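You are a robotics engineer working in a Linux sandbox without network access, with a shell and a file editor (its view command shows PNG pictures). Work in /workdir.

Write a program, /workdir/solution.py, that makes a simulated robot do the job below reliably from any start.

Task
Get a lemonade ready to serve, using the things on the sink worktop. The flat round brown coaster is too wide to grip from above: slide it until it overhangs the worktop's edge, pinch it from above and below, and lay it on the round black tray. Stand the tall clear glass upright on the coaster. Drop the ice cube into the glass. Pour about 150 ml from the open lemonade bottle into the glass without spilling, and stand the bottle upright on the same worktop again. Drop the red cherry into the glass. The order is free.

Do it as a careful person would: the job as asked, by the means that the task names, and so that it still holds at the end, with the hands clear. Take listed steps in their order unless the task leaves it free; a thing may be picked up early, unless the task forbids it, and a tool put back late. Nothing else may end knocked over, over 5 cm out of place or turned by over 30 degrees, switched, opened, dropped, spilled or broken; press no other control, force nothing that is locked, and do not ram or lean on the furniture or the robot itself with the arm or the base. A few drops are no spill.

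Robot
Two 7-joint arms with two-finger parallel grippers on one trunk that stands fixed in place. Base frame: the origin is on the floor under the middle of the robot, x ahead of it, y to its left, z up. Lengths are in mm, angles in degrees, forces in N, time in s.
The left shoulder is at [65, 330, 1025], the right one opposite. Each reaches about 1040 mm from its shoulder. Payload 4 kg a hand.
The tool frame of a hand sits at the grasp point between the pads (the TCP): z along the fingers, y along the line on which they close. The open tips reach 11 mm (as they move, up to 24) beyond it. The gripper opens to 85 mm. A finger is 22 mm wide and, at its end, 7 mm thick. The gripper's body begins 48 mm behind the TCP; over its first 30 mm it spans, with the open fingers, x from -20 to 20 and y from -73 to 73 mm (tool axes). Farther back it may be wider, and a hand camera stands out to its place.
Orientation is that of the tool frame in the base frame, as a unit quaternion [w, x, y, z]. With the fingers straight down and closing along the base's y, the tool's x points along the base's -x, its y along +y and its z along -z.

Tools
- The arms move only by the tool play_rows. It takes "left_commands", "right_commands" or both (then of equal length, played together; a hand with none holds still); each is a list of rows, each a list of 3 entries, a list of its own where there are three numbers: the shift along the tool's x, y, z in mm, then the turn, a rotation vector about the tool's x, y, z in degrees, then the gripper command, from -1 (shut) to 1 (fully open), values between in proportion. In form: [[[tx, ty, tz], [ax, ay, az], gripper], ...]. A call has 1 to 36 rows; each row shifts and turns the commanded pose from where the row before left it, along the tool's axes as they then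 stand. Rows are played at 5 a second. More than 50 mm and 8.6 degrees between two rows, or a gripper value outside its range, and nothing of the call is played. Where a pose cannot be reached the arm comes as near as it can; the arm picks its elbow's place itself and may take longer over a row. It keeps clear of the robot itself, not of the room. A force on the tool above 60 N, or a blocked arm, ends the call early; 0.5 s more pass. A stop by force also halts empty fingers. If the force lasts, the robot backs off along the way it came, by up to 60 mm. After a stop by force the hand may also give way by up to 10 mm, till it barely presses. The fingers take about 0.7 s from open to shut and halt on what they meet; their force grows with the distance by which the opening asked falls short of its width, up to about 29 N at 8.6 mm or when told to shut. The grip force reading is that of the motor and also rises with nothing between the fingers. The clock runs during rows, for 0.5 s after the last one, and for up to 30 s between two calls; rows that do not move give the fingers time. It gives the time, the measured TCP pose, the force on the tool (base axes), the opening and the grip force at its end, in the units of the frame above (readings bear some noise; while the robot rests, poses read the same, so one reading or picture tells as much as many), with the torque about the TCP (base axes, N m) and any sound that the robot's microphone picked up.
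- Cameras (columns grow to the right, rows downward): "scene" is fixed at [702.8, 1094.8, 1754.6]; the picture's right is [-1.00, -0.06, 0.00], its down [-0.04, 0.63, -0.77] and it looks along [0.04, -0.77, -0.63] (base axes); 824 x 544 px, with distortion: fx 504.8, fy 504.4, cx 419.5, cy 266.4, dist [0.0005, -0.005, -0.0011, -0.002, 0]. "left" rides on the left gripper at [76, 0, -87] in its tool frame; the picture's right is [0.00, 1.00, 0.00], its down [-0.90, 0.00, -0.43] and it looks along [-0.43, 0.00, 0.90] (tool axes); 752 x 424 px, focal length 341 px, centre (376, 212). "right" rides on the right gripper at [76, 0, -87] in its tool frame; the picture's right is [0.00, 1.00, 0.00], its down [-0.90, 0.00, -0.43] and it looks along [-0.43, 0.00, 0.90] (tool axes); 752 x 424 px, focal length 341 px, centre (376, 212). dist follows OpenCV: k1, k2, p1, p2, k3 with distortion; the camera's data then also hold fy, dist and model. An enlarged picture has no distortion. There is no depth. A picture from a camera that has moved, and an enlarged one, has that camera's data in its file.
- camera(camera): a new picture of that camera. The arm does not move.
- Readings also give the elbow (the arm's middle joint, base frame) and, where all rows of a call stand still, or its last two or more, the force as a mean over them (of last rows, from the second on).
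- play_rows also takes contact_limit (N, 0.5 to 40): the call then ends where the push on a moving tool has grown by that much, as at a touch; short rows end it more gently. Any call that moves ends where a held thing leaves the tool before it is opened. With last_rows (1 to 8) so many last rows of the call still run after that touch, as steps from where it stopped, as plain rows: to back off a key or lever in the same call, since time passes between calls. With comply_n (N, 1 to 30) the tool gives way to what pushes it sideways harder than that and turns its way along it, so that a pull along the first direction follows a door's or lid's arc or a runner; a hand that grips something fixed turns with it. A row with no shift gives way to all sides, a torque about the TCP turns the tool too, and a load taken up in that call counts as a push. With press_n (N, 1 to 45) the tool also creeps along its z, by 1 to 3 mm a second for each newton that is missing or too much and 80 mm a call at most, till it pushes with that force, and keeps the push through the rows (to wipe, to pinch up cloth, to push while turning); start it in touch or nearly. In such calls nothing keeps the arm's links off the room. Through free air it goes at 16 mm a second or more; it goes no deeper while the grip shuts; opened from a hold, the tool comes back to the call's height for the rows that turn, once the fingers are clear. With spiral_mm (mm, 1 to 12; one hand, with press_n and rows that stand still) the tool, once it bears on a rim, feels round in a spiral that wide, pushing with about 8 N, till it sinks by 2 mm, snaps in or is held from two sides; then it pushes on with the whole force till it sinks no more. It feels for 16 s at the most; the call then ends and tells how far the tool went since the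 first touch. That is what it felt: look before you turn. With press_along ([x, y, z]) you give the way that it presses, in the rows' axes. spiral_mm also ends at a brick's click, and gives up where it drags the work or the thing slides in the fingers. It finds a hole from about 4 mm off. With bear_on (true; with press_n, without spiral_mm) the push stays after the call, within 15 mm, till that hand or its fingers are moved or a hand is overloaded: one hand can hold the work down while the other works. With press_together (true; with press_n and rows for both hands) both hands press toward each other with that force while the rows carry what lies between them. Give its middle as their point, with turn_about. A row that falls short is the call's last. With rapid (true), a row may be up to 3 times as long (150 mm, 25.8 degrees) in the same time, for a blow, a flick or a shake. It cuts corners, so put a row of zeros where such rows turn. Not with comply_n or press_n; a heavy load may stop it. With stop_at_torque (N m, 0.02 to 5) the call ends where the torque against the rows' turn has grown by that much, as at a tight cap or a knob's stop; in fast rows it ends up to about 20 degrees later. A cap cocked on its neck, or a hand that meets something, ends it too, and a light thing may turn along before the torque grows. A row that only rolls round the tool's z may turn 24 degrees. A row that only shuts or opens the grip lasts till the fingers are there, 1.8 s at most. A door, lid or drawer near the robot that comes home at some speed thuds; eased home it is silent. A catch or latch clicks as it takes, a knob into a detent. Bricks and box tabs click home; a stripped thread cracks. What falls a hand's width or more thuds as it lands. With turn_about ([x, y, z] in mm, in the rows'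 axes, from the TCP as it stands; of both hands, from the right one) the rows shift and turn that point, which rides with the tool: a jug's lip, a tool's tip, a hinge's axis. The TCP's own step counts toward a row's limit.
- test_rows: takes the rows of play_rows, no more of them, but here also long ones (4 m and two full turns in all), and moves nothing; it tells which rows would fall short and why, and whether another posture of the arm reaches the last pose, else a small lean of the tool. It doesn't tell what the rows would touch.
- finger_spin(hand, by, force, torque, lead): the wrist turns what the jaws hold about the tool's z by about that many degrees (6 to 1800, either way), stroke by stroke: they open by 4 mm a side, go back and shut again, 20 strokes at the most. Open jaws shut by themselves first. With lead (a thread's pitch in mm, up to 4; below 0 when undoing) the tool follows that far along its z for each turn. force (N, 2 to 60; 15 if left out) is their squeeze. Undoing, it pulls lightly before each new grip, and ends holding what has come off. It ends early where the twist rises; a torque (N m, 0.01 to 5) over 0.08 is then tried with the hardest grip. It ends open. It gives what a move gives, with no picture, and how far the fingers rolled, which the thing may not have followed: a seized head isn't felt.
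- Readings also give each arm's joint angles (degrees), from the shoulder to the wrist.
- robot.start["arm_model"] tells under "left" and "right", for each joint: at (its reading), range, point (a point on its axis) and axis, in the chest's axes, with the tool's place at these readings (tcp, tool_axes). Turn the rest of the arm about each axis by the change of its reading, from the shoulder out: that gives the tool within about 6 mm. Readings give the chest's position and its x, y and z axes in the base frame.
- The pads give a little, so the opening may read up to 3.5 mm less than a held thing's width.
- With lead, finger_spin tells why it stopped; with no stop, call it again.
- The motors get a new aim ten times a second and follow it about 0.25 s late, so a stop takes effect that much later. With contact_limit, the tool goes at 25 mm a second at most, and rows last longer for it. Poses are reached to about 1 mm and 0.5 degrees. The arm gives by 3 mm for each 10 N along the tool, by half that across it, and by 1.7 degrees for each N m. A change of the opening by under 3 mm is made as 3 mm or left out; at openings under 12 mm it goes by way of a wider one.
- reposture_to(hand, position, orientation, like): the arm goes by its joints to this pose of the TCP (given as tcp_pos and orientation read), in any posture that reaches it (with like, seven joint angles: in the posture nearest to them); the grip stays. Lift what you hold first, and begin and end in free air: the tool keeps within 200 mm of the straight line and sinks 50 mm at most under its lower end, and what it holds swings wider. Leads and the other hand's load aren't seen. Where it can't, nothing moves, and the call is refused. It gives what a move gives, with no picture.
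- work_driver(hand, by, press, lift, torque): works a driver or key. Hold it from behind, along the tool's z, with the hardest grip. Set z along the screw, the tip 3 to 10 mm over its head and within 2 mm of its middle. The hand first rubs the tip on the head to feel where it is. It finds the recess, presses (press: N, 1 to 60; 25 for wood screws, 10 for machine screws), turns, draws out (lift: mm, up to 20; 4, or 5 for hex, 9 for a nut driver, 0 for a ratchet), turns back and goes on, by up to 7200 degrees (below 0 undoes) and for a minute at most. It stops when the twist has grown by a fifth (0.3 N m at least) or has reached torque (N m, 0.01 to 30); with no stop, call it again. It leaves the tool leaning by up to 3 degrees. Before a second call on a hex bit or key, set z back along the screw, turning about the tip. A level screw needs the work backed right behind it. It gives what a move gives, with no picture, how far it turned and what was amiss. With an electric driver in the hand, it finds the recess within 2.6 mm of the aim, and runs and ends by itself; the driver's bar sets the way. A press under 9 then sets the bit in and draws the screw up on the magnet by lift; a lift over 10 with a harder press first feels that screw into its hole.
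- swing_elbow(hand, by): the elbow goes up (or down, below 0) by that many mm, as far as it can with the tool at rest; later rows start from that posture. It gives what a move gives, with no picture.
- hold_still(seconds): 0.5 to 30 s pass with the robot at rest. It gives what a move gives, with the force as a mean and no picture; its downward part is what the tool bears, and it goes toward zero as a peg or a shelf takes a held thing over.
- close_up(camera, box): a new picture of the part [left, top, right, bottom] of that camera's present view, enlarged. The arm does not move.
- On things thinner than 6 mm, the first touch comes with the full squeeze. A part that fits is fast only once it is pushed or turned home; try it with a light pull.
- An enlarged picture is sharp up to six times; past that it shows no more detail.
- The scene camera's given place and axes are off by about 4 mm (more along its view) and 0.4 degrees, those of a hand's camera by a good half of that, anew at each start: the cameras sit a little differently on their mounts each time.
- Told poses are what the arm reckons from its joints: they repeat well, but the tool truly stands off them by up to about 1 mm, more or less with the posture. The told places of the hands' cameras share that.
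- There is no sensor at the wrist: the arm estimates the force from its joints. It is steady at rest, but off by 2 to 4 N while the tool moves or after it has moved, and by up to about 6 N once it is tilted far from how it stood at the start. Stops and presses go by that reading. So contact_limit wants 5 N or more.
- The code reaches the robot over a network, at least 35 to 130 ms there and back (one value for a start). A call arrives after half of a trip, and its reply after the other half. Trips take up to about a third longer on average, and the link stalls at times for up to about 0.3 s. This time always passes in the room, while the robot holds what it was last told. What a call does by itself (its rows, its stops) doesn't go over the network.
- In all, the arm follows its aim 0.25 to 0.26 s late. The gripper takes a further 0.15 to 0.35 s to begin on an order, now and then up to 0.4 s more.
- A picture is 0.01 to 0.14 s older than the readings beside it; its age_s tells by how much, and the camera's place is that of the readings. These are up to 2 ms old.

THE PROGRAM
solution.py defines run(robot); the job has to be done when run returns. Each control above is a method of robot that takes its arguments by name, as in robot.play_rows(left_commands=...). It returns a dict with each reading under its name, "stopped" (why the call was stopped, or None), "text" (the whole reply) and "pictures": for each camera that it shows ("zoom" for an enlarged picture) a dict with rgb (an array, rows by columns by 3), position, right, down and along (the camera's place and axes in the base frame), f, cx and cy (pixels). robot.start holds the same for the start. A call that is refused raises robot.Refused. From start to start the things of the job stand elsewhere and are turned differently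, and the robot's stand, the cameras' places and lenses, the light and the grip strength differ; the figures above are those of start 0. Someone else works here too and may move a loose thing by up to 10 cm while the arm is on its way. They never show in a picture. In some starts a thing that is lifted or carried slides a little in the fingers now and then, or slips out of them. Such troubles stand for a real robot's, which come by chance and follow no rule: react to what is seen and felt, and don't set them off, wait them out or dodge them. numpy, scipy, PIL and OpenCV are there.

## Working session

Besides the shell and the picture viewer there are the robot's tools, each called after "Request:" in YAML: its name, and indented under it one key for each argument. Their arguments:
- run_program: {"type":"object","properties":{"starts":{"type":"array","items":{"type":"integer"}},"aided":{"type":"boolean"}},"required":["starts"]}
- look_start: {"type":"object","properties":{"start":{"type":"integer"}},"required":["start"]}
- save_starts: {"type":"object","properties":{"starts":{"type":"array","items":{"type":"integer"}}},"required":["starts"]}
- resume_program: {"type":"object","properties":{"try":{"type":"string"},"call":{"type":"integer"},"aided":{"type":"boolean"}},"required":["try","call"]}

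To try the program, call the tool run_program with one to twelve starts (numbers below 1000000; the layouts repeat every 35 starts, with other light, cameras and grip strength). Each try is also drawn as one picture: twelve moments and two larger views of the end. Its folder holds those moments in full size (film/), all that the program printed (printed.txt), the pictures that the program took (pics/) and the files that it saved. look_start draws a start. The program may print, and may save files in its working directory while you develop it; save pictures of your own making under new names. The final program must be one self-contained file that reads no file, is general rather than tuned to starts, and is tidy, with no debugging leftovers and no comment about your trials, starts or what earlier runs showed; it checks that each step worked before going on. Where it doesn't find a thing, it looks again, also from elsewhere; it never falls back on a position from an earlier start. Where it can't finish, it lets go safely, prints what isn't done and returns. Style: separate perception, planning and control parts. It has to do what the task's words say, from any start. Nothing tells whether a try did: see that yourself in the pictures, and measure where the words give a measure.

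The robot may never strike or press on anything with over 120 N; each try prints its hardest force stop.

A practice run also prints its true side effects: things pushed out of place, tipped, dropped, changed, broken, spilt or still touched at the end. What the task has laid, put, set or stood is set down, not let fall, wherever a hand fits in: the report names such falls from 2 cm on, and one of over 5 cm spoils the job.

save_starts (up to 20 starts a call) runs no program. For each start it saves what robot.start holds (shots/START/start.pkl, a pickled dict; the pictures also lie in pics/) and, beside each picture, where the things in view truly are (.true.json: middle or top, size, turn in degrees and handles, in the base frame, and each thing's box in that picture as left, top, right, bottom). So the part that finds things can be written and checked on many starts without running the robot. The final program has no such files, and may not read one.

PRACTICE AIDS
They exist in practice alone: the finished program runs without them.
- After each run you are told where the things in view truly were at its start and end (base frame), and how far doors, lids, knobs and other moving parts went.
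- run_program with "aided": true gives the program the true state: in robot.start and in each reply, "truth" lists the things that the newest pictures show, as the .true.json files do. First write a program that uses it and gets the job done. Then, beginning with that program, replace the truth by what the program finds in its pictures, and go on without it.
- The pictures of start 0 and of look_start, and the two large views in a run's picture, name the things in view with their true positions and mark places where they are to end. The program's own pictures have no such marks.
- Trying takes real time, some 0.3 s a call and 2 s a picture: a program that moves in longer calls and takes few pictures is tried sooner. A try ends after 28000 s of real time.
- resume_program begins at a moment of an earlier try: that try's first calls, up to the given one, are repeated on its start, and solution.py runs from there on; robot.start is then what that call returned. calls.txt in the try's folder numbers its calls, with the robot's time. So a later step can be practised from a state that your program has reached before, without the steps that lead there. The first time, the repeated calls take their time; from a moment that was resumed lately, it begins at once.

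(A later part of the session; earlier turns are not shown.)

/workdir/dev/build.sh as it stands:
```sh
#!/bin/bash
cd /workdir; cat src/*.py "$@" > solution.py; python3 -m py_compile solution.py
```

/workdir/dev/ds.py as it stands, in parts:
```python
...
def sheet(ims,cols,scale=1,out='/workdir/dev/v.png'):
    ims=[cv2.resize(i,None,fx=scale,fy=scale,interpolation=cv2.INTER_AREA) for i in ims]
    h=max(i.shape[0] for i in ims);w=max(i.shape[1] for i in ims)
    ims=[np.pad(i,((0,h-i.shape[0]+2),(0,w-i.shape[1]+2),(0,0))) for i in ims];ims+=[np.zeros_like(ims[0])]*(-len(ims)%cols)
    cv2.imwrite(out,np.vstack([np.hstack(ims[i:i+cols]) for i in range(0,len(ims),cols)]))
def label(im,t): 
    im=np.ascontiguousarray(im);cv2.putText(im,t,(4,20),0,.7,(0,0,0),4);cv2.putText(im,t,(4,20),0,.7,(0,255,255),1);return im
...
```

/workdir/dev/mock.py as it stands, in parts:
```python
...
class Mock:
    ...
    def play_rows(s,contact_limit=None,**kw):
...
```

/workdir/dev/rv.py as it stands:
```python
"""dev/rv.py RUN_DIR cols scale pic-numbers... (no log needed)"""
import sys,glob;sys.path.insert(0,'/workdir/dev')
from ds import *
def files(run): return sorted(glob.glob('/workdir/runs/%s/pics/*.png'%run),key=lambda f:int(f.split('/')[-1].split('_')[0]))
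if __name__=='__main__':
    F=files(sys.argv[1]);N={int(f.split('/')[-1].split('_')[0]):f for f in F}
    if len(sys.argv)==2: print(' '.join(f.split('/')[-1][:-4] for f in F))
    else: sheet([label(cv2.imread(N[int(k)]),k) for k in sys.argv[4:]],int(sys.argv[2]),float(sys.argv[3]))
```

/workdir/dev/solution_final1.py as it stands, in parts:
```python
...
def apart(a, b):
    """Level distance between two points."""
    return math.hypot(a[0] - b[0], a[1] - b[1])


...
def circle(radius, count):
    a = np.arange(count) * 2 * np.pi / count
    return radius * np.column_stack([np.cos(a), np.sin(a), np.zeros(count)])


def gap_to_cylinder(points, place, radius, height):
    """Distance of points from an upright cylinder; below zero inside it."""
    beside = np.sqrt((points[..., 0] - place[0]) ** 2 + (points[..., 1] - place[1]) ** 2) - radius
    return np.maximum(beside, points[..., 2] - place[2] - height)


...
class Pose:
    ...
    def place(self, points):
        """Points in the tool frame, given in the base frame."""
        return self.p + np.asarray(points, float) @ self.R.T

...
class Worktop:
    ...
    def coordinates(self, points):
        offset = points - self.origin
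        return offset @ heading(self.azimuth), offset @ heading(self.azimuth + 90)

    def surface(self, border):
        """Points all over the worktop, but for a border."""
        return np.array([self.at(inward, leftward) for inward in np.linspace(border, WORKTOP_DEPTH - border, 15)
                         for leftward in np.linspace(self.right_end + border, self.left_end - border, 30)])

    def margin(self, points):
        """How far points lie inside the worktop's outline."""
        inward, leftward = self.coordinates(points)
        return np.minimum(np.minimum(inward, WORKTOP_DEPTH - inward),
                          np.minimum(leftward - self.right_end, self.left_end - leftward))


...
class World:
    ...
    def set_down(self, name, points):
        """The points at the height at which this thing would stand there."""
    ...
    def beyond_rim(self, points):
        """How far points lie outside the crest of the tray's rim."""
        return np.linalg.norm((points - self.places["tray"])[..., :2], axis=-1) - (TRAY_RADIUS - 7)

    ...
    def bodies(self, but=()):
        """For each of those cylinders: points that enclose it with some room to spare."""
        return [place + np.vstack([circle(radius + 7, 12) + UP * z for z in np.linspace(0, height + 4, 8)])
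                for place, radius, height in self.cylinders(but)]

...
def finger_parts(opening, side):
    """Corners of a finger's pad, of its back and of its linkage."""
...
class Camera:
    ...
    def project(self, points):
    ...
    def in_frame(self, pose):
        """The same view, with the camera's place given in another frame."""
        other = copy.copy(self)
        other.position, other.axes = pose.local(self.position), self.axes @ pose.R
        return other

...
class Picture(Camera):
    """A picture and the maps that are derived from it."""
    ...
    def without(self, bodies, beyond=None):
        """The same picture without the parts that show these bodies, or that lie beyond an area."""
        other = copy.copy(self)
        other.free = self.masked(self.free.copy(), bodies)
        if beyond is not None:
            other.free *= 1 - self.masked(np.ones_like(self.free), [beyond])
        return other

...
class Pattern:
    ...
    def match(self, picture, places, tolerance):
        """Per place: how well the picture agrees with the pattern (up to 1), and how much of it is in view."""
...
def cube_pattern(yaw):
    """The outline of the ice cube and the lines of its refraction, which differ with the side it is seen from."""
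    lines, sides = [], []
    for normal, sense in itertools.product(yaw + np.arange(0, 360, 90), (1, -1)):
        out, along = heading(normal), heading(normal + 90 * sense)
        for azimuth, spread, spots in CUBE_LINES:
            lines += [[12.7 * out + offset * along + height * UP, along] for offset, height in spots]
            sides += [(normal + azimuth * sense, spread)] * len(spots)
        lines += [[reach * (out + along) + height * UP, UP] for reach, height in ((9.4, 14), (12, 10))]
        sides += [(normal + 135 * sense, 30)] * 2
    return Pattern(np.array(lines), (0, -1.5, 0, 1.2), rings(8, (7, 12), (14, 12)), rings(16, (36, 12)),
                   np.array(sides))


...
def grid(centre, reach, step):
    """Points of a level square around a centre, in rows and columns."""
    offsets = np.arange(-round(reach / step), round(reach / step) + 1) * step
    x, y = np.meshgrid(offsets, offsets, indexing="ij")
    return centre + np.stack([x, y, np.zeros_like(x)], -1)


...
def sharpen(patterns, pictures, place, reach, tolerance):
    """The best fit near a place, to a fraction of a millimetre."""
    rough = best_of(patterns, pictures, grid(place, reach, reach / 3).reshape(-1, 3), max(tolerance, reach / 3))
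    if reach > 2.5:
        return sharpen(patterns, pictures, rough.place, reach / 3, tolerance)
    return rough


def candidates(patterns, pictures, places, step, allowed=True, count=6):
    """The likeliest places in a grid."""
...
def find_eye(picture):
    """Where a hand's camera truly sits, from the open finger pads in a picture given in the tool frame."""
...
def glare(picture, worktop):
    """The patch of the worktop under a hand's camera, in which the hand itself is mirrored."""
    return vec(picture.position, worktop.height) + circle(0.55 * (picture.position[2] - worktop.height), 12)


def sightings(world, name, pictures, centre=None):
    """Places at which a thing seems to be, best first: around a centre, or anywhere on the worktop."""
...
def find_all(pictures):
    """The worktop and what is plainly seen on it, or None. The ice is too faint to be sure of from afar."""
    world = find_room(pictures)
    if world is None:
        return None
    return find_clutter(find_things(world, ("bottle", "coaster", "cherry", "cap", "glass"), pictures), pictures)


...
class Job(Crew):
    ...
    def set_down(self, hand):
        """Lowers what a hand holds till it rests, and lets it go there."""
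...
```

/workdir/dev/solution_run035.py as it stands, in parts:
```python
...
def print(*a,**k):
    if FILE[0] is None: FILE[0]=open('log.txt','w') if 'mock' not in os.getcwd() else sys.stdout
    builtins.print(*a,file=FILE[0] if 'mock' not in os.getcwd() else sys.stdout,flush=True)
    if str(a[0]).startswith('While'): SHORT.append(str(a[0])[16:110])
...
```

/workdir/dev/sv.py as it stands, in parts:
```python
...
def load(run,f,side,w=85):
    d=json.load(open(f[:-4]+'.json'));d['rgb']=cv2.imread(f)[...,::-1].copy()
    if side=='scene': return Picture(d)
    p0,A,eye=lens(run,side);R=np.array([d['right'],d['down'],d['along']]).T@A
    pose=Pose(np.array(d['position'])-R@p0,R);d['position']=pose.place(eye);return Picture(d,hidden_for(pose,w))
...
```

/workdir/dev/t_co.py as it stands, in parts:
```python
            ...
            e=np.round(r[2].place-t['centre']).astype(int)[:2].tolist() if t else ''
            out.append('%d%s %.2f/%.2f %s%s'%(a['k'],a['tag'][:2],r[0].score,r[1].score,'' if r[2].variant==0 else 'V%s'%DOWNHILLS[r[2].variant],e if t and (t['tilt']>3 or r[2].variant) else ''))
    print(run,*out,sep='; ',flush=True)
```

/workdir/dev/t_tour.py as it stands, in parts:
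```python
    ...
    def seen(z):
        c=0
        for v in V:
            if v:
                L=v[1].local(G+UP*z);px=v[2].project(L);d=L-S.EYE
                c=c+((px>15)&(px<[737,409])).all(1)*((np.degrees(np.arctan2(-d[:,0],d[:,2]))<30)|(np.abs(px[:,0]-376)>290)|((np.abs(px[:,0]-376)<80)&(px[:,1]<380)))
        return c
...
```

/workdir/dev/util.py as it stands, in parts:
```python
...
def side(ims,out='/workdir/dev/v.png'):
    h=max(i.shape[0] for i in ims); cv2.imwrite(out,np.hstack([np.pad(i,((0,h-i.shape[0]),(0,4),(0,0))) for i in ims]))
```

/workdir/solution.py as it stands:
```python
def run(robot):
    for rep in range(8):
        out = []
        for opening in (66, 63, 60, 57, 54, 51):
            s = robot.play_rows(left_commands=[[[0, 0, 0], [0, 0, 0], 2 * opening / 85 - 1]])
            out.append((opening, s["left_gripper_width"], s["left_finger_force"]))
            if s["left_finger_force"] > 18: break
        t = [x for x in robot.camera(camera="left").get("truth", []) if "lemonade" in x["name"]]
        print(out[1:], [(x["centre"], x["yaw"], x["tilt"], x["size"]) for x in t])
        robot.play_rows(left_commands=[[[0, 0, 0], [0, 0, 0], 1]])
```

```bash
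cd /workdir && dev/build.sh && cat > dev/nolog.py <<'E'
"""Rebuild Pictures of a run without log.pkl."""
import sys,json,glob,cv2,numpy as np;sys.path.insert(0,'/workdir');sys.path.insert(0,'/workdir/dev')
from solution import *
from rv import files,sheet,label
DOWN=np.array([-0.9035,0,-0.4286]);ALONG=np.array([-0.4286,0,0.9035])
CAM=np.array([[0,1,0],DOWN,ALONG])
def raw(f):
    d=json.load(open(f[:-4]+'.json'));d['rgb']=cv2.imread(f)[...,::-1].copy();return d
def pose_of(d):
    A=np.array([d['right'],d['down'],d['along']]);R=A.T@CAM;u,_,v=np.linalg.svd(R);R=u@v
    return Pose(np.array(d['position'])-R@EYE,R)
class Run:
    def __init__(s,run):
        F=files(run);s.F={};s.side={};last=None
        s.eye={}
        for f in F:
            n,c=f.split('/')[-1][:-4].split('_');n=int(n)
            if c in('left','right'): last=c
            if n==0:
                if c!='scene': d=raw(f);s.eye[c]=find_eye(Picture(d).in_frame(pose_of(d)))
                continue
            s.F[n]=f;s.side[n]=c if c!='zoom' else last
    def pic(s,n,width=85.0):
        d=raw(s.F[n])
        if s.side[n]=='scene': return Picture(d)
        pose=pose_of(d);fingers=[finger_parts(width,side) for side in(1,-1)]
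        hidden=[np.vstack(pair) for parts in fingers for pair in zip(parts,parts[1:3])]
        hidden+=[np.vstack([parts[2],parts[2]-UP*25]) for parts in fingers]
        return Picture({**d,'position':pose.place(s.eye[s.side[n]])},[pose.place(p) for p in hidden])
E
cat > dev/t_235.py <<'E'
from nolog import *
r=Run('037_start235');P=[r.pic(n) for n in (11,12,16,17,23,24,28,29,38,39,43,44,51,52,56,57)]
w=find_all(P);print(w.places,w.clutter,w.worktop)
for s in sightings(w,'ice',P): print(round(s.score,2),s.place.round())
g=sightings(w,'ice',P)[0].place
for ns in((62,63),(73,74)):
    S=sightings(w,'ice',[r.pic(n) for n in ns],g);print(ns,[(round(s.score,2),s.place.round().tolist()) for s in S[:3]]);g=S[0].place
ims=[]
for p in P[8:]+[r.pic(n) for n in(62,63,73,74)]:
    im=p.rgb[...,::-1].copy()
    for b in w.bodies(but=('tray',)):
        if ((b-p.position)@p.axes[2]>10).all(): cv2.polylines(im,[cv2.convexHull(p.project(b).astype(np.int32))],True,(0,255,0),1)
    cv2.circle(im,tuple(int(x) for x in p.project(g+UP*12)),8,(255,0,0),2);ims.append(im)
sheet(ims,3,0.7)
E
cd dev && OMP_NUM_THREADS=1 OPENBLAS_NUM_THREADS=1 python t_235.py
```

```text
{'tray': array([772.22222222, 101.48148148, 910.        ]), 'bottle': array([738.553428  , 488.33992875, 910.        ]), 'coaster': array([ 666.553428  , -339.66007125,  910.        ]), 'cherry': array([610.553428  , -79.66007125, 910.        ]), 'cap': array([899.22009466, 451.00659541, 910.        ]), 'glass': array([ 886.553428  , -266.32673792,  910.        ])} [(array([1047.17609132,  240.16477211,  910.        ]), 60.0, 280.0), (array([1006.95235164,  -76.5615176 ,  910.        ]), 60.0, 280.0)] Worktop(origin=array([525.23213745, 103.69462977, 910.        ]), azimuth=np.float64(-0.5133836149501803), right_end=-551.0, left_end=661.0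)
0.56 [1051.  -22.  910.]
0.48 [1082.  -50.  910.]
0.39 [791. -70. 910.]
0.38 [721. -60. 910.]
0.37 [748. -69. 910.]
0.32 [817. -66. 910.]
(62, 63) [(0.15, [929.0, 26.0, 910.0]), (0.13, [949.0, 12.0, 910.0]), (0.08, [943.0, 89.0, 910.0])]
(73, 74) [(0.61, [1052.0, -24.0, 910.0]), (0.02, [1043.0, 52.0, 910.0]), (0.02, [893.0, -106.0, 910.0])]
```

View /workdir/dev/v.png

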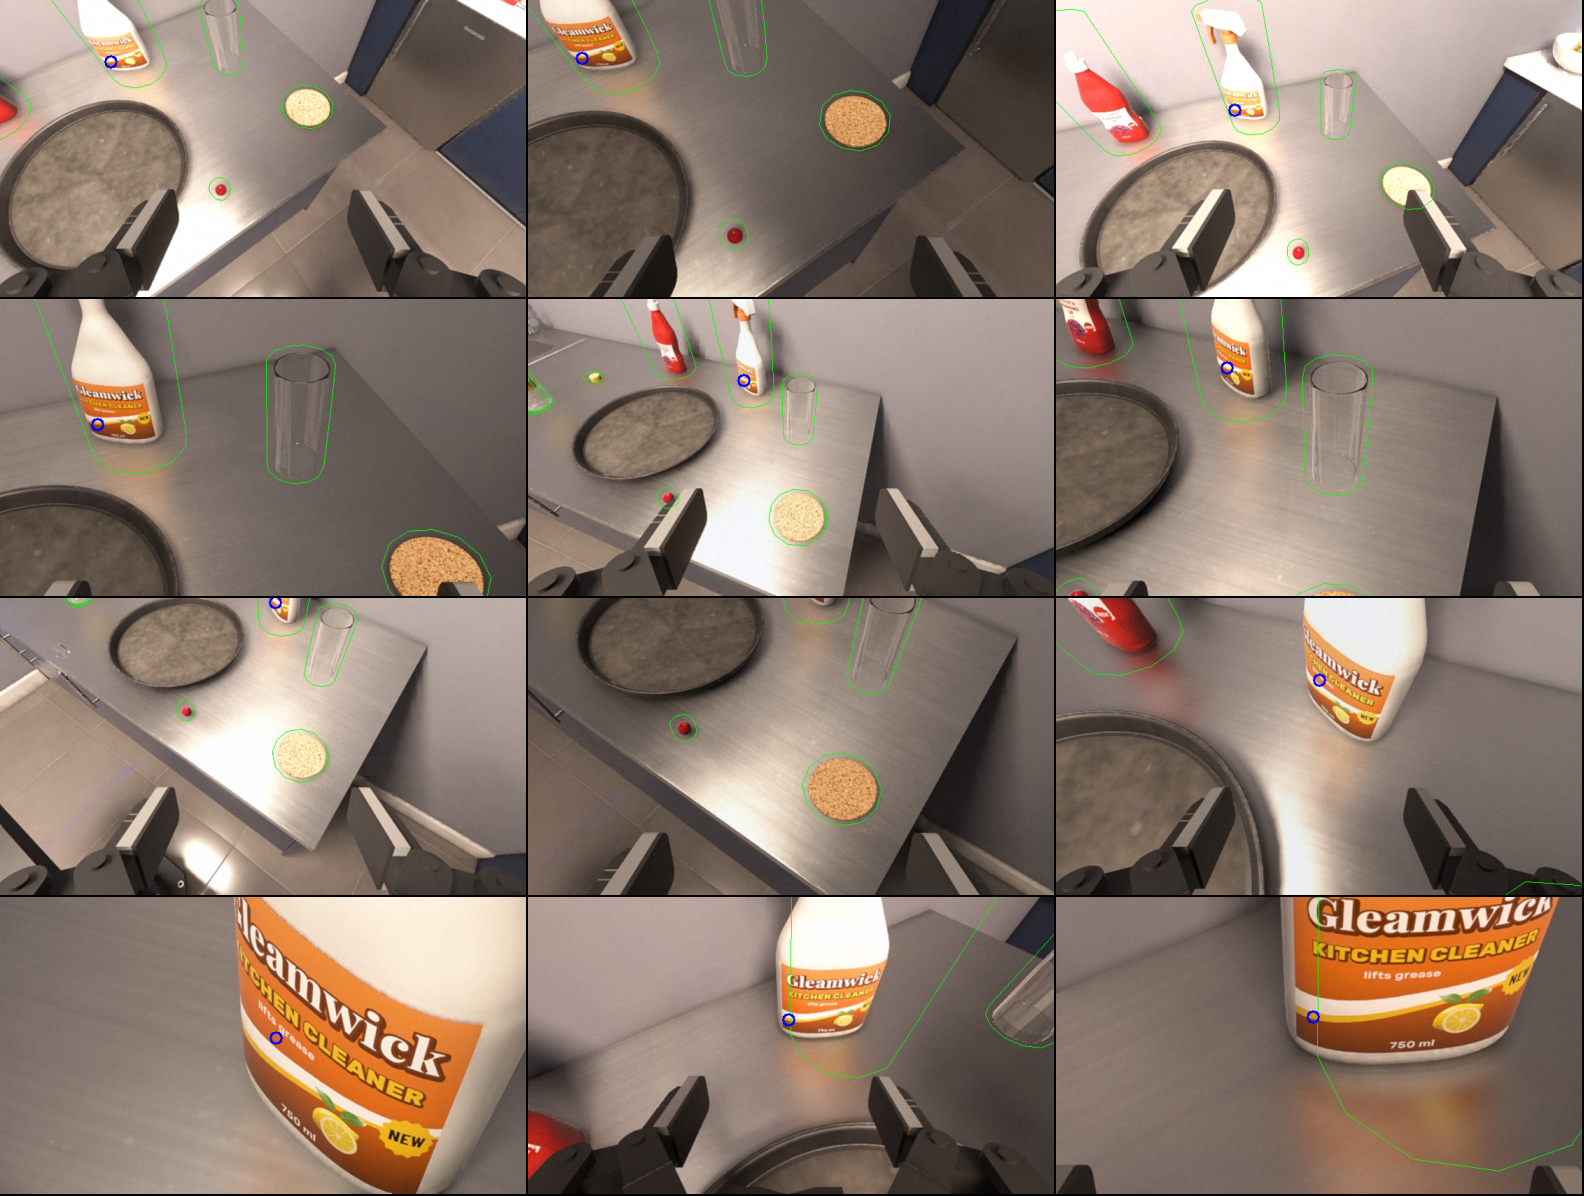

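```bash
cd /workdir && cat > dev/t_235b.py <<'E'
from nolog import *
r=Run('037_start235');NS=(11,12,16,17,23,24,28,29,38,39,43,44,51,52,56,57);P=[r.pic(n) for n in NS]
w=find_all(P);t=np.array([563,315,910.])
others=w.bodies(but=('tray','ice'))+w.rim()
M=[p.without(others,w.worktop.surface(8)) for p in P]
print('all',sharpen(PATTERNS['ice'],M,t,6.0,1.5))
ims=[]
for n,p in zip(NS,M):
    s=sharpen(PATTERNS['ice'],[p],t,6.0,1.5);sc,seen=PATTERNS['ice'][s.variant].match(p,s.place[None],1.5)
    print(n,sc.round(2),seen.round(2),s.place.round(),s.variant,[PATTERNS['ice'][v].match(p,t[None],4.2)[0].round(2) for v in(0,4,8)])
    c=p.project(t+UP*12).astype(int)
    if 0<c[0]<p.size[0] and 0<c[1]<p.size[1]:
        im=(p.rgb[...,::-1]*(0.6+0.4*p.free[...,None])).astype(np.uint8);im=np.pad(im,((40,40),(40,40),(0,0)))[c[1]:c[1]+80,c[0]:c[0]+80]
        ims.append(label(cv2.resize(im,None,fx=4,fy=4,interpolation=cv2.INTER_CUBIC),str(n)))
sheet(ims,4)
E
cd dev && OMP_NUM_THREADS=1 OPENBLAS_NUM_THREADS=1 python t_235b.py; cat t_sur.py; cat t_ice9.py; du -sh ../runs; df -h /workdir | tail -1
```

```text
all Sighting(score=0.2845332699437295, place=array([564.33333333, 313.66666667, 910.        ]), variant=3)
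11 [0.03] [1.] [560. 320. 910.] 2 [array([0.], dtype=float32), array([0.], dtype=float32), array([0.], dtype=float32)]
12 [0.48] [1.] [561. 318. 910.] 2 [array([0.36], dtype=float32), array([0.3], dtype=float32), array([0.14], dtype=float32)]
16 [0.31] [1.] [555. 307. 910.] 5 [array([0.], dtype=float32), array([0.], dtype=float32), array([0.], dtype=float32)]
17 [0.] [0.] [555. 307. 910.] 0 [array([0.], dtype=float32), array([0.], dtype=float32), array([0.], dtype=float32)]
23 [0.] [0.] [555. 307. 910.] 0 [array([0.], dtype=float32), array([0.], dtype=float32), array([0.], dtype=float32)]
24 [0.] [0.] [555. 307. 910.] 0 [array([0.], dtype=float32), array([0.], dtype=float32), array([0.], dtype=float32)]
28 [0.57] [1.] [564. 313. 910.] 3 [array([0.39], dtype=float32), array([0.5], dtype=float32), array([0.34], dtype=float32)]
29 [0.59] [1.] [562. 319. 910.] 2 [array([0.42], dtype=float32), array([0.47], dtype=float32), array([0.35], dtype=float32)]
38 [0.] [0.] [555. 307. 910.] 0 [array([0.], dtype=float32), array([0.], dtype=float32), array([0.], dtype=float32)]
39 [0.] [0.] [555. 307. 910.] 0 [array([0.], dtype=float32), array([0.], dtype=float32), array([0.], dtype=float32)]
43 [0.] [0.] [555. 307. 910.] 0 [array([0.], dtype=float32), array([0.], dtype=float32), array([0.], dtype=float32)]
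44 [0.] [0.] [555. 307. 910.] 0 [array([0.], dtype=float32), array([0.], dtype=float32), array([0.], dtype=float32)]
51 [0.] [0.] [555. 307. 910.] 0 [array([0.], dtype=float32), array([0.], dtype=float32), array([0.], dtype=float32)]
52 [0.] [0.] [555. 307. 910.] 0 [array([0.], dtype=float32), array([0.], dtype=float32), array([0.], dtype=float32)]
56 [0.45] [1.] [570. 319. 910.] 3 [array([0.23], dtype=float32), array([0.21], dtype=float32), array([0.04], dtype=float32)]
57 [0.] [0.] [555. 307. 910.] 0 [array([0.], dtype=float32), array([0.], dtype=float32), array([0.], dtype=float32)]
import sys;sys.path.insert(0,'dev')
from t_pat import *
for run in sys.argv[1:]:
    t=time.time();L=shots(run);S=[l for l in L if l['tag']=='survey' and l['camera']!='scene'];P=[pic(l) for l in S]
    T=true_world(int(run.split('start')[1])%35);w=T.worktop
    tr=[find_tray(P,T.places['tray']+UP*dz,12,6) for dz in range(-9,10,3)]
    print(run,'tray z',[round(s.score,2) for s in tr],np.round(tr[3].place-T.places['tray'],1))
    wt=find_worktop(P,tr[3].place);print('  worktop',round(wt.azimuth-w.azimuth,1),np.round(w.coordinates(wt.origin),1),wt.right_end,wt.left_end,'%.0fs'%(time.time()-t))
    W=World(wt,{'tray':tr[3].place})
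    for name in ('bottle','coaster','cherry','cap','glass','ice'):
        truth=foot(S[-1],name) if name in S[-1]['truth'] else T.places[name]
        if name=='ice':
            W.clutter=find_clutter(W,P);print('  clutter',[np.round(w.coordinates(c[0])) for c in W.clutter],'true',[np.round(w.coordinates(foot(L[-1],k))) for k in('spray','soap')])
        Q=[p.without(W.bodies(('tray','ice')),W.worktop.surface(8)) for p in P] if name=='ice' else P
        G=W.set_down(name,grid(wt.at(300,0),700,6));F=[sharpen(PATTERNS[name],Q,c,6,1.5) for c in candidates(PATTERNS[name],Q,G,6,wt.margin(G)>-10,6)]
        b=max(F,key=lambda f:f.score);W=W.with_place(name,b.place)
        print('  %-8s'%name,' '.join('%.2f(%d)'%(f.score,apart(f.place,truth)) for f in F),np.round(b.place-truth,1),'%.0fs'%(time.time()-t),wrap(ICE_YAWS[b.variant]-S[-1]['truth']['ice']['yaw'],90) if name=='ice' else '',flush=True)
import sys;sys.path.insert(0,'/workdir/dev')
from t_ice3 import *
import time
for r in sys.argv[1:]:
    n=int(r.split('start')[1]);W=true_world(n%35);L=shots('/workdir/'+r);T=[];G=[];t0=time.time()
    final=[x['places']['ice'] for x in L if x['tag'].startswith('drop') and 'ice' in x['places']][:1]
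    true=lambda f:min(S.apart(f.place,p) for p in [W.places['ice']]+final)
    world=lambda l:S.World(S.Worktop(*l['world'][0]),dict(l['places']),l['world'][1]) if 'world' in l else W
    first=[l for l in L if l['tag']=='inspect:ice'][0]
    P=[pic(l) for l in L[:first['k']] if l['tag']=='survey' and l['camera']!='scene'][2:]
    F=S.sightings(world(first).with_place('ice',None),'ice',P);sv=['%s%.2f'%('*'*(true(f)<15),f.score) for f in F[:4]];del P
    for l in L:
        if l['tag'] in('inspect:ice','approach:ice') and l['tool']=='camera':
            P=[pic(l),pic(L[l['k']+1])]
            centre=P[0].position+ (lambda d:d*(P[0].position[2]-922)/-d[2])(P[1].axes[2]+(376-P[1].centre[0])/P[1].focal[0]*P[1].axes[0]+(212-P[1].centre[1])/P[1].focal[0]*P[1].axes[1]);centre[2]=910
            F=S.sightings(world(l).with_place('ice',None),'ice',P,centre)
            T+=['%s%.2f'%(l['tag'][0],f.score) for f in F if true(f)<=10][:1];G+=[(round(f.score,2),l['k']) for f in F if true(f)>25]
    print(n,'survey',*sv,'|',*T,'ghost',max(G),'%.0fs'%(time.time()-t0),flush=True)
7.9G	../runs
/dev/vda        252G   11G   71G  14% /
```

View /workdir/dev/v.png

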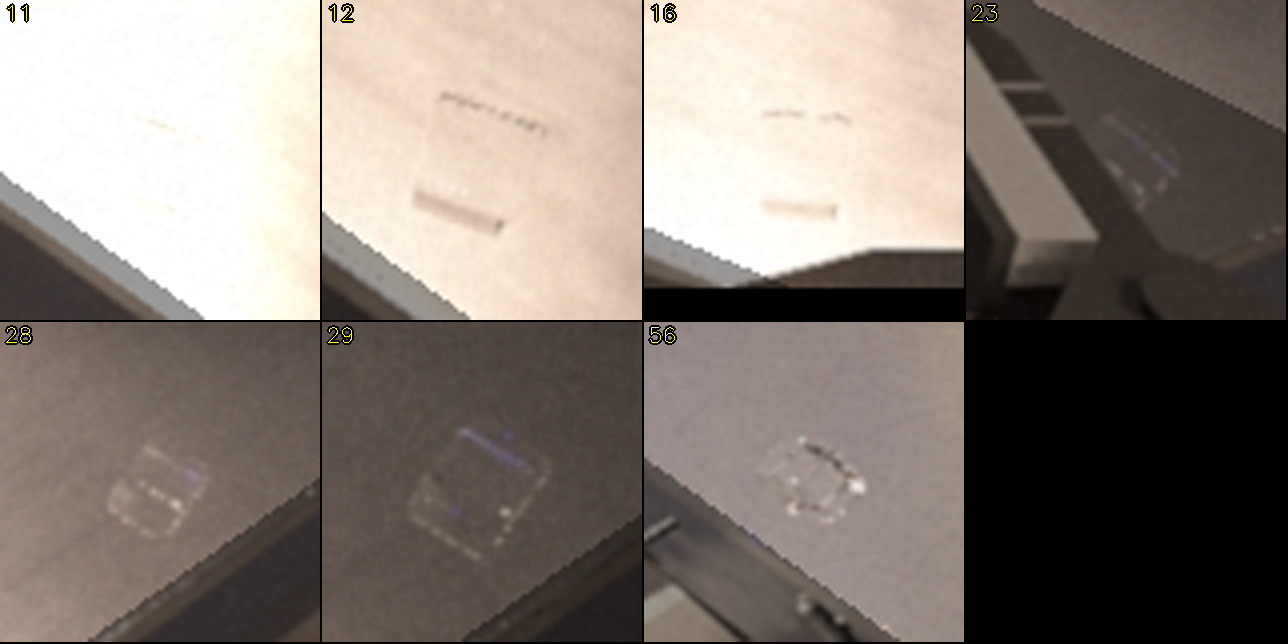

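```bash
cd /workdir && mkdir -p dev/cache && cat > dev/t_rank.py <<'E'
from nolog import *
import pickle,os,time,solution as S
def true_ice(n):
    for f in glob.glob('/workdir/shots/%d/pics/*.true.json'%(n%35)):
        for t in json.load(open(f))['things']:
            if t['name']=='ice cube': return vec(t['centre'],910)
def load(run):
    r=Run(run);NS=[n for n in sorted(r.F)][3:19];P=[r.pic(n) for n in NS];c='/workdir/dev/cache/%s.pkl'%run
    if not os.path.exists(c): pickle.dump(find_all(P),open(c,'wb'))
    return r,P,pickle.load(open(c,'rb'))
def patches(mask,grow):
    return cv2.dilate(cv2.erode(mask.astype(np.uint8),np.ones((5,5))),np.ones((grow,grow)))
def variant(w,P,warm,over,gl):
    others=w.bodies(but=('tray','ice'))+w.rim();Q=[]
    for p in P:
        q=p.without(others+[glare(p,w.worktop)]*gl,w.worktop.surface(8))
        if warm: q.free*=1-patches(cv2.resize(p.tints[...,0]+p.tints[...,1],tuple(p.size))>0.5,25)
        if over: q.free*=1-patches(p.rgb.max(2)>250,5)
        Q.append(q)
    places=w.set_down('ice',grid(w.worktop.at(300,0),700.,6.));allowed=w.worktop.margin(places)>20
    for c in w.clutter: allowed&=gap_to_cylinder(places,*c)>(30 if warm else 0)
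    if warm: allowed&=np.abs(w.beyond_rim(places)+3)>17
    return sorted([sharpen(PATTERNS['ice'],Q,c,6.,1.5) for c in candidates(PATTERNS['ice'],Q,places,6.,allowed)],key=lambda s:-s.score)
if __name__=='__main__':
  for run in sys.argv[1:]:
    r,P,w=load(run);t=true_ice(int(run.split('start')[1]));out=[]
    if t is None: print(run,'no truth');continue
    for v in((0,0,0),(1,0,0),(1,1,0),(1,0,1)):
        F=variant(w,P,*v);k=[i for i,f in enumerate(F) if apart(f.place,t)<15];g=[f for f in F if apart(f.place,t)>=30]
        out.append('%s %.2f/%.2f'%(k[0] if k else '-',F[k[0]].score if k else 0,g[0].score))
    print(run,' | '.join(out),'ghost',np.round(w.worktop.coordinates(g[0].place)),flush=True)
E
cd dev; export OMP_NUM_THREADS=1 OPENBLAS_NUM_THREADS=1; R=($(cd ../runs; ls -d 037_* 036_* 035_* 024_*)); A=(); B=(); for i in ${!R[@]}; do if (( i % 2 )); then A+=(${R[$i]}); else B+=(${R[$i]}); fi; done; (python t_rank.py ${A[@]} > cache/a.txt 2>&1 &) ; (python t_rank.py ${B[@]} > cache/b.txt 2>&1 &); sleep 200; cat cache/a.txt cache/b.txt
```

```text
024_start157 0 0.50/0.39 | 0 0.50/0.27 | 0 0.50/0.27 | 0 0.40/0.26 ghost [125. 638.]
024_start156 0 0.58/0.41 | 0 0.58/0.22 | 0 0.58/0.22 | 0 0.58/0.32 ghost [ 170. -162.]
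```

```bash
cd /workdir; for d in runs/03[56]_start*; do echo -n "${d: -3}: "; grep -E " [lr] play" $d/log.txt | awk '{for(i=1;i<=NF;i++) if($i=="w" && $(i+1)>17 && $(i+1)<21.5) print $(i+1), $(i+2)}' | sort -k2 -n | awk 'NR==1{a=$0} {b=$0} END{printf "%s .. %s;  ", a, b}'; done; echo; for d in runs/03[56]_start* runs/024*; do  grep -E " [lr] play" $d/log.txt | awk -v d=${d: -3} '{for(i=1;i<=NF;i++) if($i=="w" && $(i+1)>50 && $(i+1)<61 && $(i+2)>10 && $0 ~ /bottle/ && !n++) print d, $0}' | cut -c1-170; done
```

```text
175: 19.6 8.7 .. 19.6 9.1;  176: 19.4 6.4 .. 19.8 7.5;  177: 19.3 9.8 .. 19.6 10.3;  179: 19.5 7.8 .. 19.5 8.2;  180: 19.5 8.1 .. 19.5 8.6;  182: 19.6 8.5 .. 19.6 9.7;  185: 19.6 6.5 .. 19.6 7.4;  192: 19.6 10.5 .. 19.6 11.1;  201: 19.6 7.9 .. 19.6 9.2;  207: 19.6 7.1 .. 19.6 7.4;  208: 19.5 8.4 .. 19.5 9.2;  209: 19.2 6.6 .. 19.2 7.6;  213: 19.5 7.7 .. 19.5 8.7;  216: 18.7 5.6 .. 18.7 6.3;  218: 19.5 10.2 .. 19.5 11.3;  219: 19.1 5.8 .. 19.1 6.4;  221: 19.6 9.0 .. 19.6 9.6;  222: 19.1 9.6 .. 19.1 10.4;  223: 18.7 6.2 .. 19.5 8.0;  224: 19.7 6.2 .. 19.7 7.3;  225: 19.5 6.7 .. 19.5 7.6;  226: 19.6 9.2 .. 19.6 9.7;  228: 19.2 6.7 .. 19.2 7.6;  229: 20.1 5.2 .. 20.1 5.5;  
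```

```bash
cd /workdir && cp solution.py dev/solution_bench.py && sed -i 's/^from solution import \*/from solution_bench import */' dev/nolog.py && sed -i 's/import pickle,os,time,solution as S/import pickle,os,time/' dev/t_rank.py && cat > solution.py <<'E'
def run(robot):
    for rep in range(14):
        out = []
        for opening in (67, 55, 52, 49, 0):
            s = robot.play_rows(left_commands=[[[0, 0, 0], [0, 0, 0], 2 * opening / 85 - 1]])
            out.append((opening, s["left_gripper_width"], s["left_finger_force"]))
            if s["left_finger_force"] >= 20: break
        print(out[1:])
        robot.play_rows(left_commands=[[[0, 0, 0], [0, 0, 0], 1]])
E
```

```text
(no output)
```

Request:
resume_program:
  try: "037_start235"
  call: 240

```text
start 235: the program ran to its end; ended at 472 s after 42 calls; force stops 0; side effects: none; picture: runs/046_start235/film.png
truly, at the start (base frame, mm): coaster middle [668.0, -340.0, 913.0], turned -2.0 degrees; round tray middle [770.0, 100.0, 922.0], turned 180.0 degrees; tall glass middle [887.0, -266.0, 985.0], turned -63.0 degrees; ice cube middle [563.0, 315.0, 922.0], turned 15.0 degrees; lemonade bottle middle [738.0, 487.0, 1026.0], turned 37.0 degrees; right sink unit worktop top [838.0, 140.0, 910.0], turned -90.0 degrees; cocktail cherry middle [610.0, -80.0, 919.0], turned 180.0 degrees
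truly, at the end (base frame, mm): coaster middle [771.0, 101.0, 917.0], turned -5.0 degrees; round tray middle [770.0, 100.0, 922.0], turned 180.0 degrees; tall glass middle [769.0, 100.0, 995.0], turned -45.0 degrees; ice cube middle [563.0, 315.0, 922.0], turned 15.0 degrees; lemonade bottle middle [743.0, 484.0, 1026.0], turned 33.0 degrees; right sink unit worktop top [838.0, 140.0, 910.0], turned -90.0 degrees; lid middle [900.0, 450.0, 918.0], turned 180.0 degrees; washing-up liquid middle [1048.0, 240.0, 1022.0], turned -100.0 degrees
[(55, 58.8, 23.1)]
[(55, 58.8, 22.2)]
[(55, 58.8, 22.1)]
[(55, 58.8, 24.7)]
[(55, 58.8, 23.9)]
[(55, 58.8, 23.4)]
[(55, 58.8, 22.2)]
[(55, 58.8, 25.3)]
[(55, 58.8, 22.1)]
[(55, 58.8, 21.9)]
[(55, 58.5, 24.7)]
[(55, 58.5, 24.1)]
[(55, 58.5, 22.3)]
[(55, 58.5, 22.4)]
```

```bash
cd /workdir && dev/build.sh; cat dev/cache/[ab].txt
```

```text
024_start157 0 0.50/0.39 | 0 0.50/0.27 | 0 0.50/0.27 | 0 0.40/0.26 ghost [125. 638.]
024_start159 0 0.54/0.36 | 0 0.54/0.23 | 0 0.54/0.23 | 0 0.54/0.23 ghost [374. -75.]
024_start163 0 0.58/0.37 | 0 0.58/0.14 | 0 0.58/0.14 | 0 0.58/0.14 ghost [424.  32.]
024_start156 0 0.58/0.41 | 0 0.58/0.22 | 0 0.58/0.22 | 0 0.58/0.32 ghost [ 170. -162.]
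024_start158 0 0.56/0.39 | 0 0.56/0.24 | 0 0.56/0.24 | 0 0.57/0.24 ghost [413. -55.]
024_start160 0 0.46/0.37 | 0 0.46/0.19 | 0 0.54/0.19 | 0 0.64/0.19 ghost [ 111. -377.]
```

```bash
cd /workdir && cat dev/ed.py
sleep 420; cat dev/cache/[ab].txt
```

```text
def sub(f,a,b):
    f='/workdir/'+(f if '/' in f else __import__('glob').glob('src/%s*'%f,root_dir='/workdir')[0]);s=open(f).read(); assert s.count(a)>=1,(f,a); open(f,'w').write(s.replace(a,b,1))
def cut(f,a,b,new):
    f='/workdir/'+(f if '/' in f else __import__('glob').glob('src/%s*'%f,root_dir='/workdir')[0]);s=open(f).read(); i=s.index(a); j=s.index(b,i) if b else len(s); open(f,'w').write(s[:i]+new+s[j:])
024_start157 0 0.50/0.39 | 0 0.50/0.27 | 0 0.50/0.27 | 0 0.40/0.26 ghost [125. 638.]
024_start159 0 0.54/0.36 | 0 0.54/0.23 | 0 0.54/0.23 | 0 0.54/0.23 ghost [374. -75.]
024_start163 0 0.58/0.37 | 0 0.58/0.14 | 0 0.58/0.14 | 0 0.58/0.14 ghost [424.  32.]
024_start165 - 0.00/0.39 | 0 0.37/0.22 | 0 0.43/0.22 | 0 0.44/0.22 ghost [107. 638.]
024_start168 1 0.55/0.57 | 0 0.55/0.21 | 0 0.55/0.22 | 0 0.55/0.22 ghost [  84. -407.]
024_start171 0 0.46/0.38 | 0 0.45/0.22 | 0 0.45/0.22 | 0 0.45/0.33 ghost [ 140. -145.]
035_start176 0 0.47/0.32 | 0 0.47/0.18 | 0 0.51/0.18 | 0 0.51/0.29 ghost [159. 158.]
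024_start156 0 0.58/0.41 | 0 0.58/0.22 | 0 0.58/0.22 | 0 0.58/0.32 ghost [ 170. -162.]
024_start158 0 0.56/0.39 | 0 0.56/0.24 | 0 0.56/0.24 | 0 0.57/0.24 ghost [413. -55.]
024_start160 0 0.46/0.37 | 0 0.46/0.19 | 0 0.54/0.19 | 0 0.64/0.19 ghost [ 111. -377.]
024_start164 0 0.45/0.35 | 0 0.45/0.23 | 0 0.45/0.23 | 0 0.45/0.39 ghost [ 156. -155.]
024_start167 0 0.52/0.49 | 0 0.52/0.29 | 0 0.52/0.29 | 0 0.52/0.32 ghost [159. 158.]
024_start169 0 0.57/0.36 | 0 0.57/0.26 | 0 0.57/0.26 | 0 0.57/0.26 ghost [596. -93.]
035_start175 0 0.42/0.39 | 0 0.42/0.25 | 0 0.48/0.25 | 0 0.42/0.40 ghost [ 158. -156.]
```

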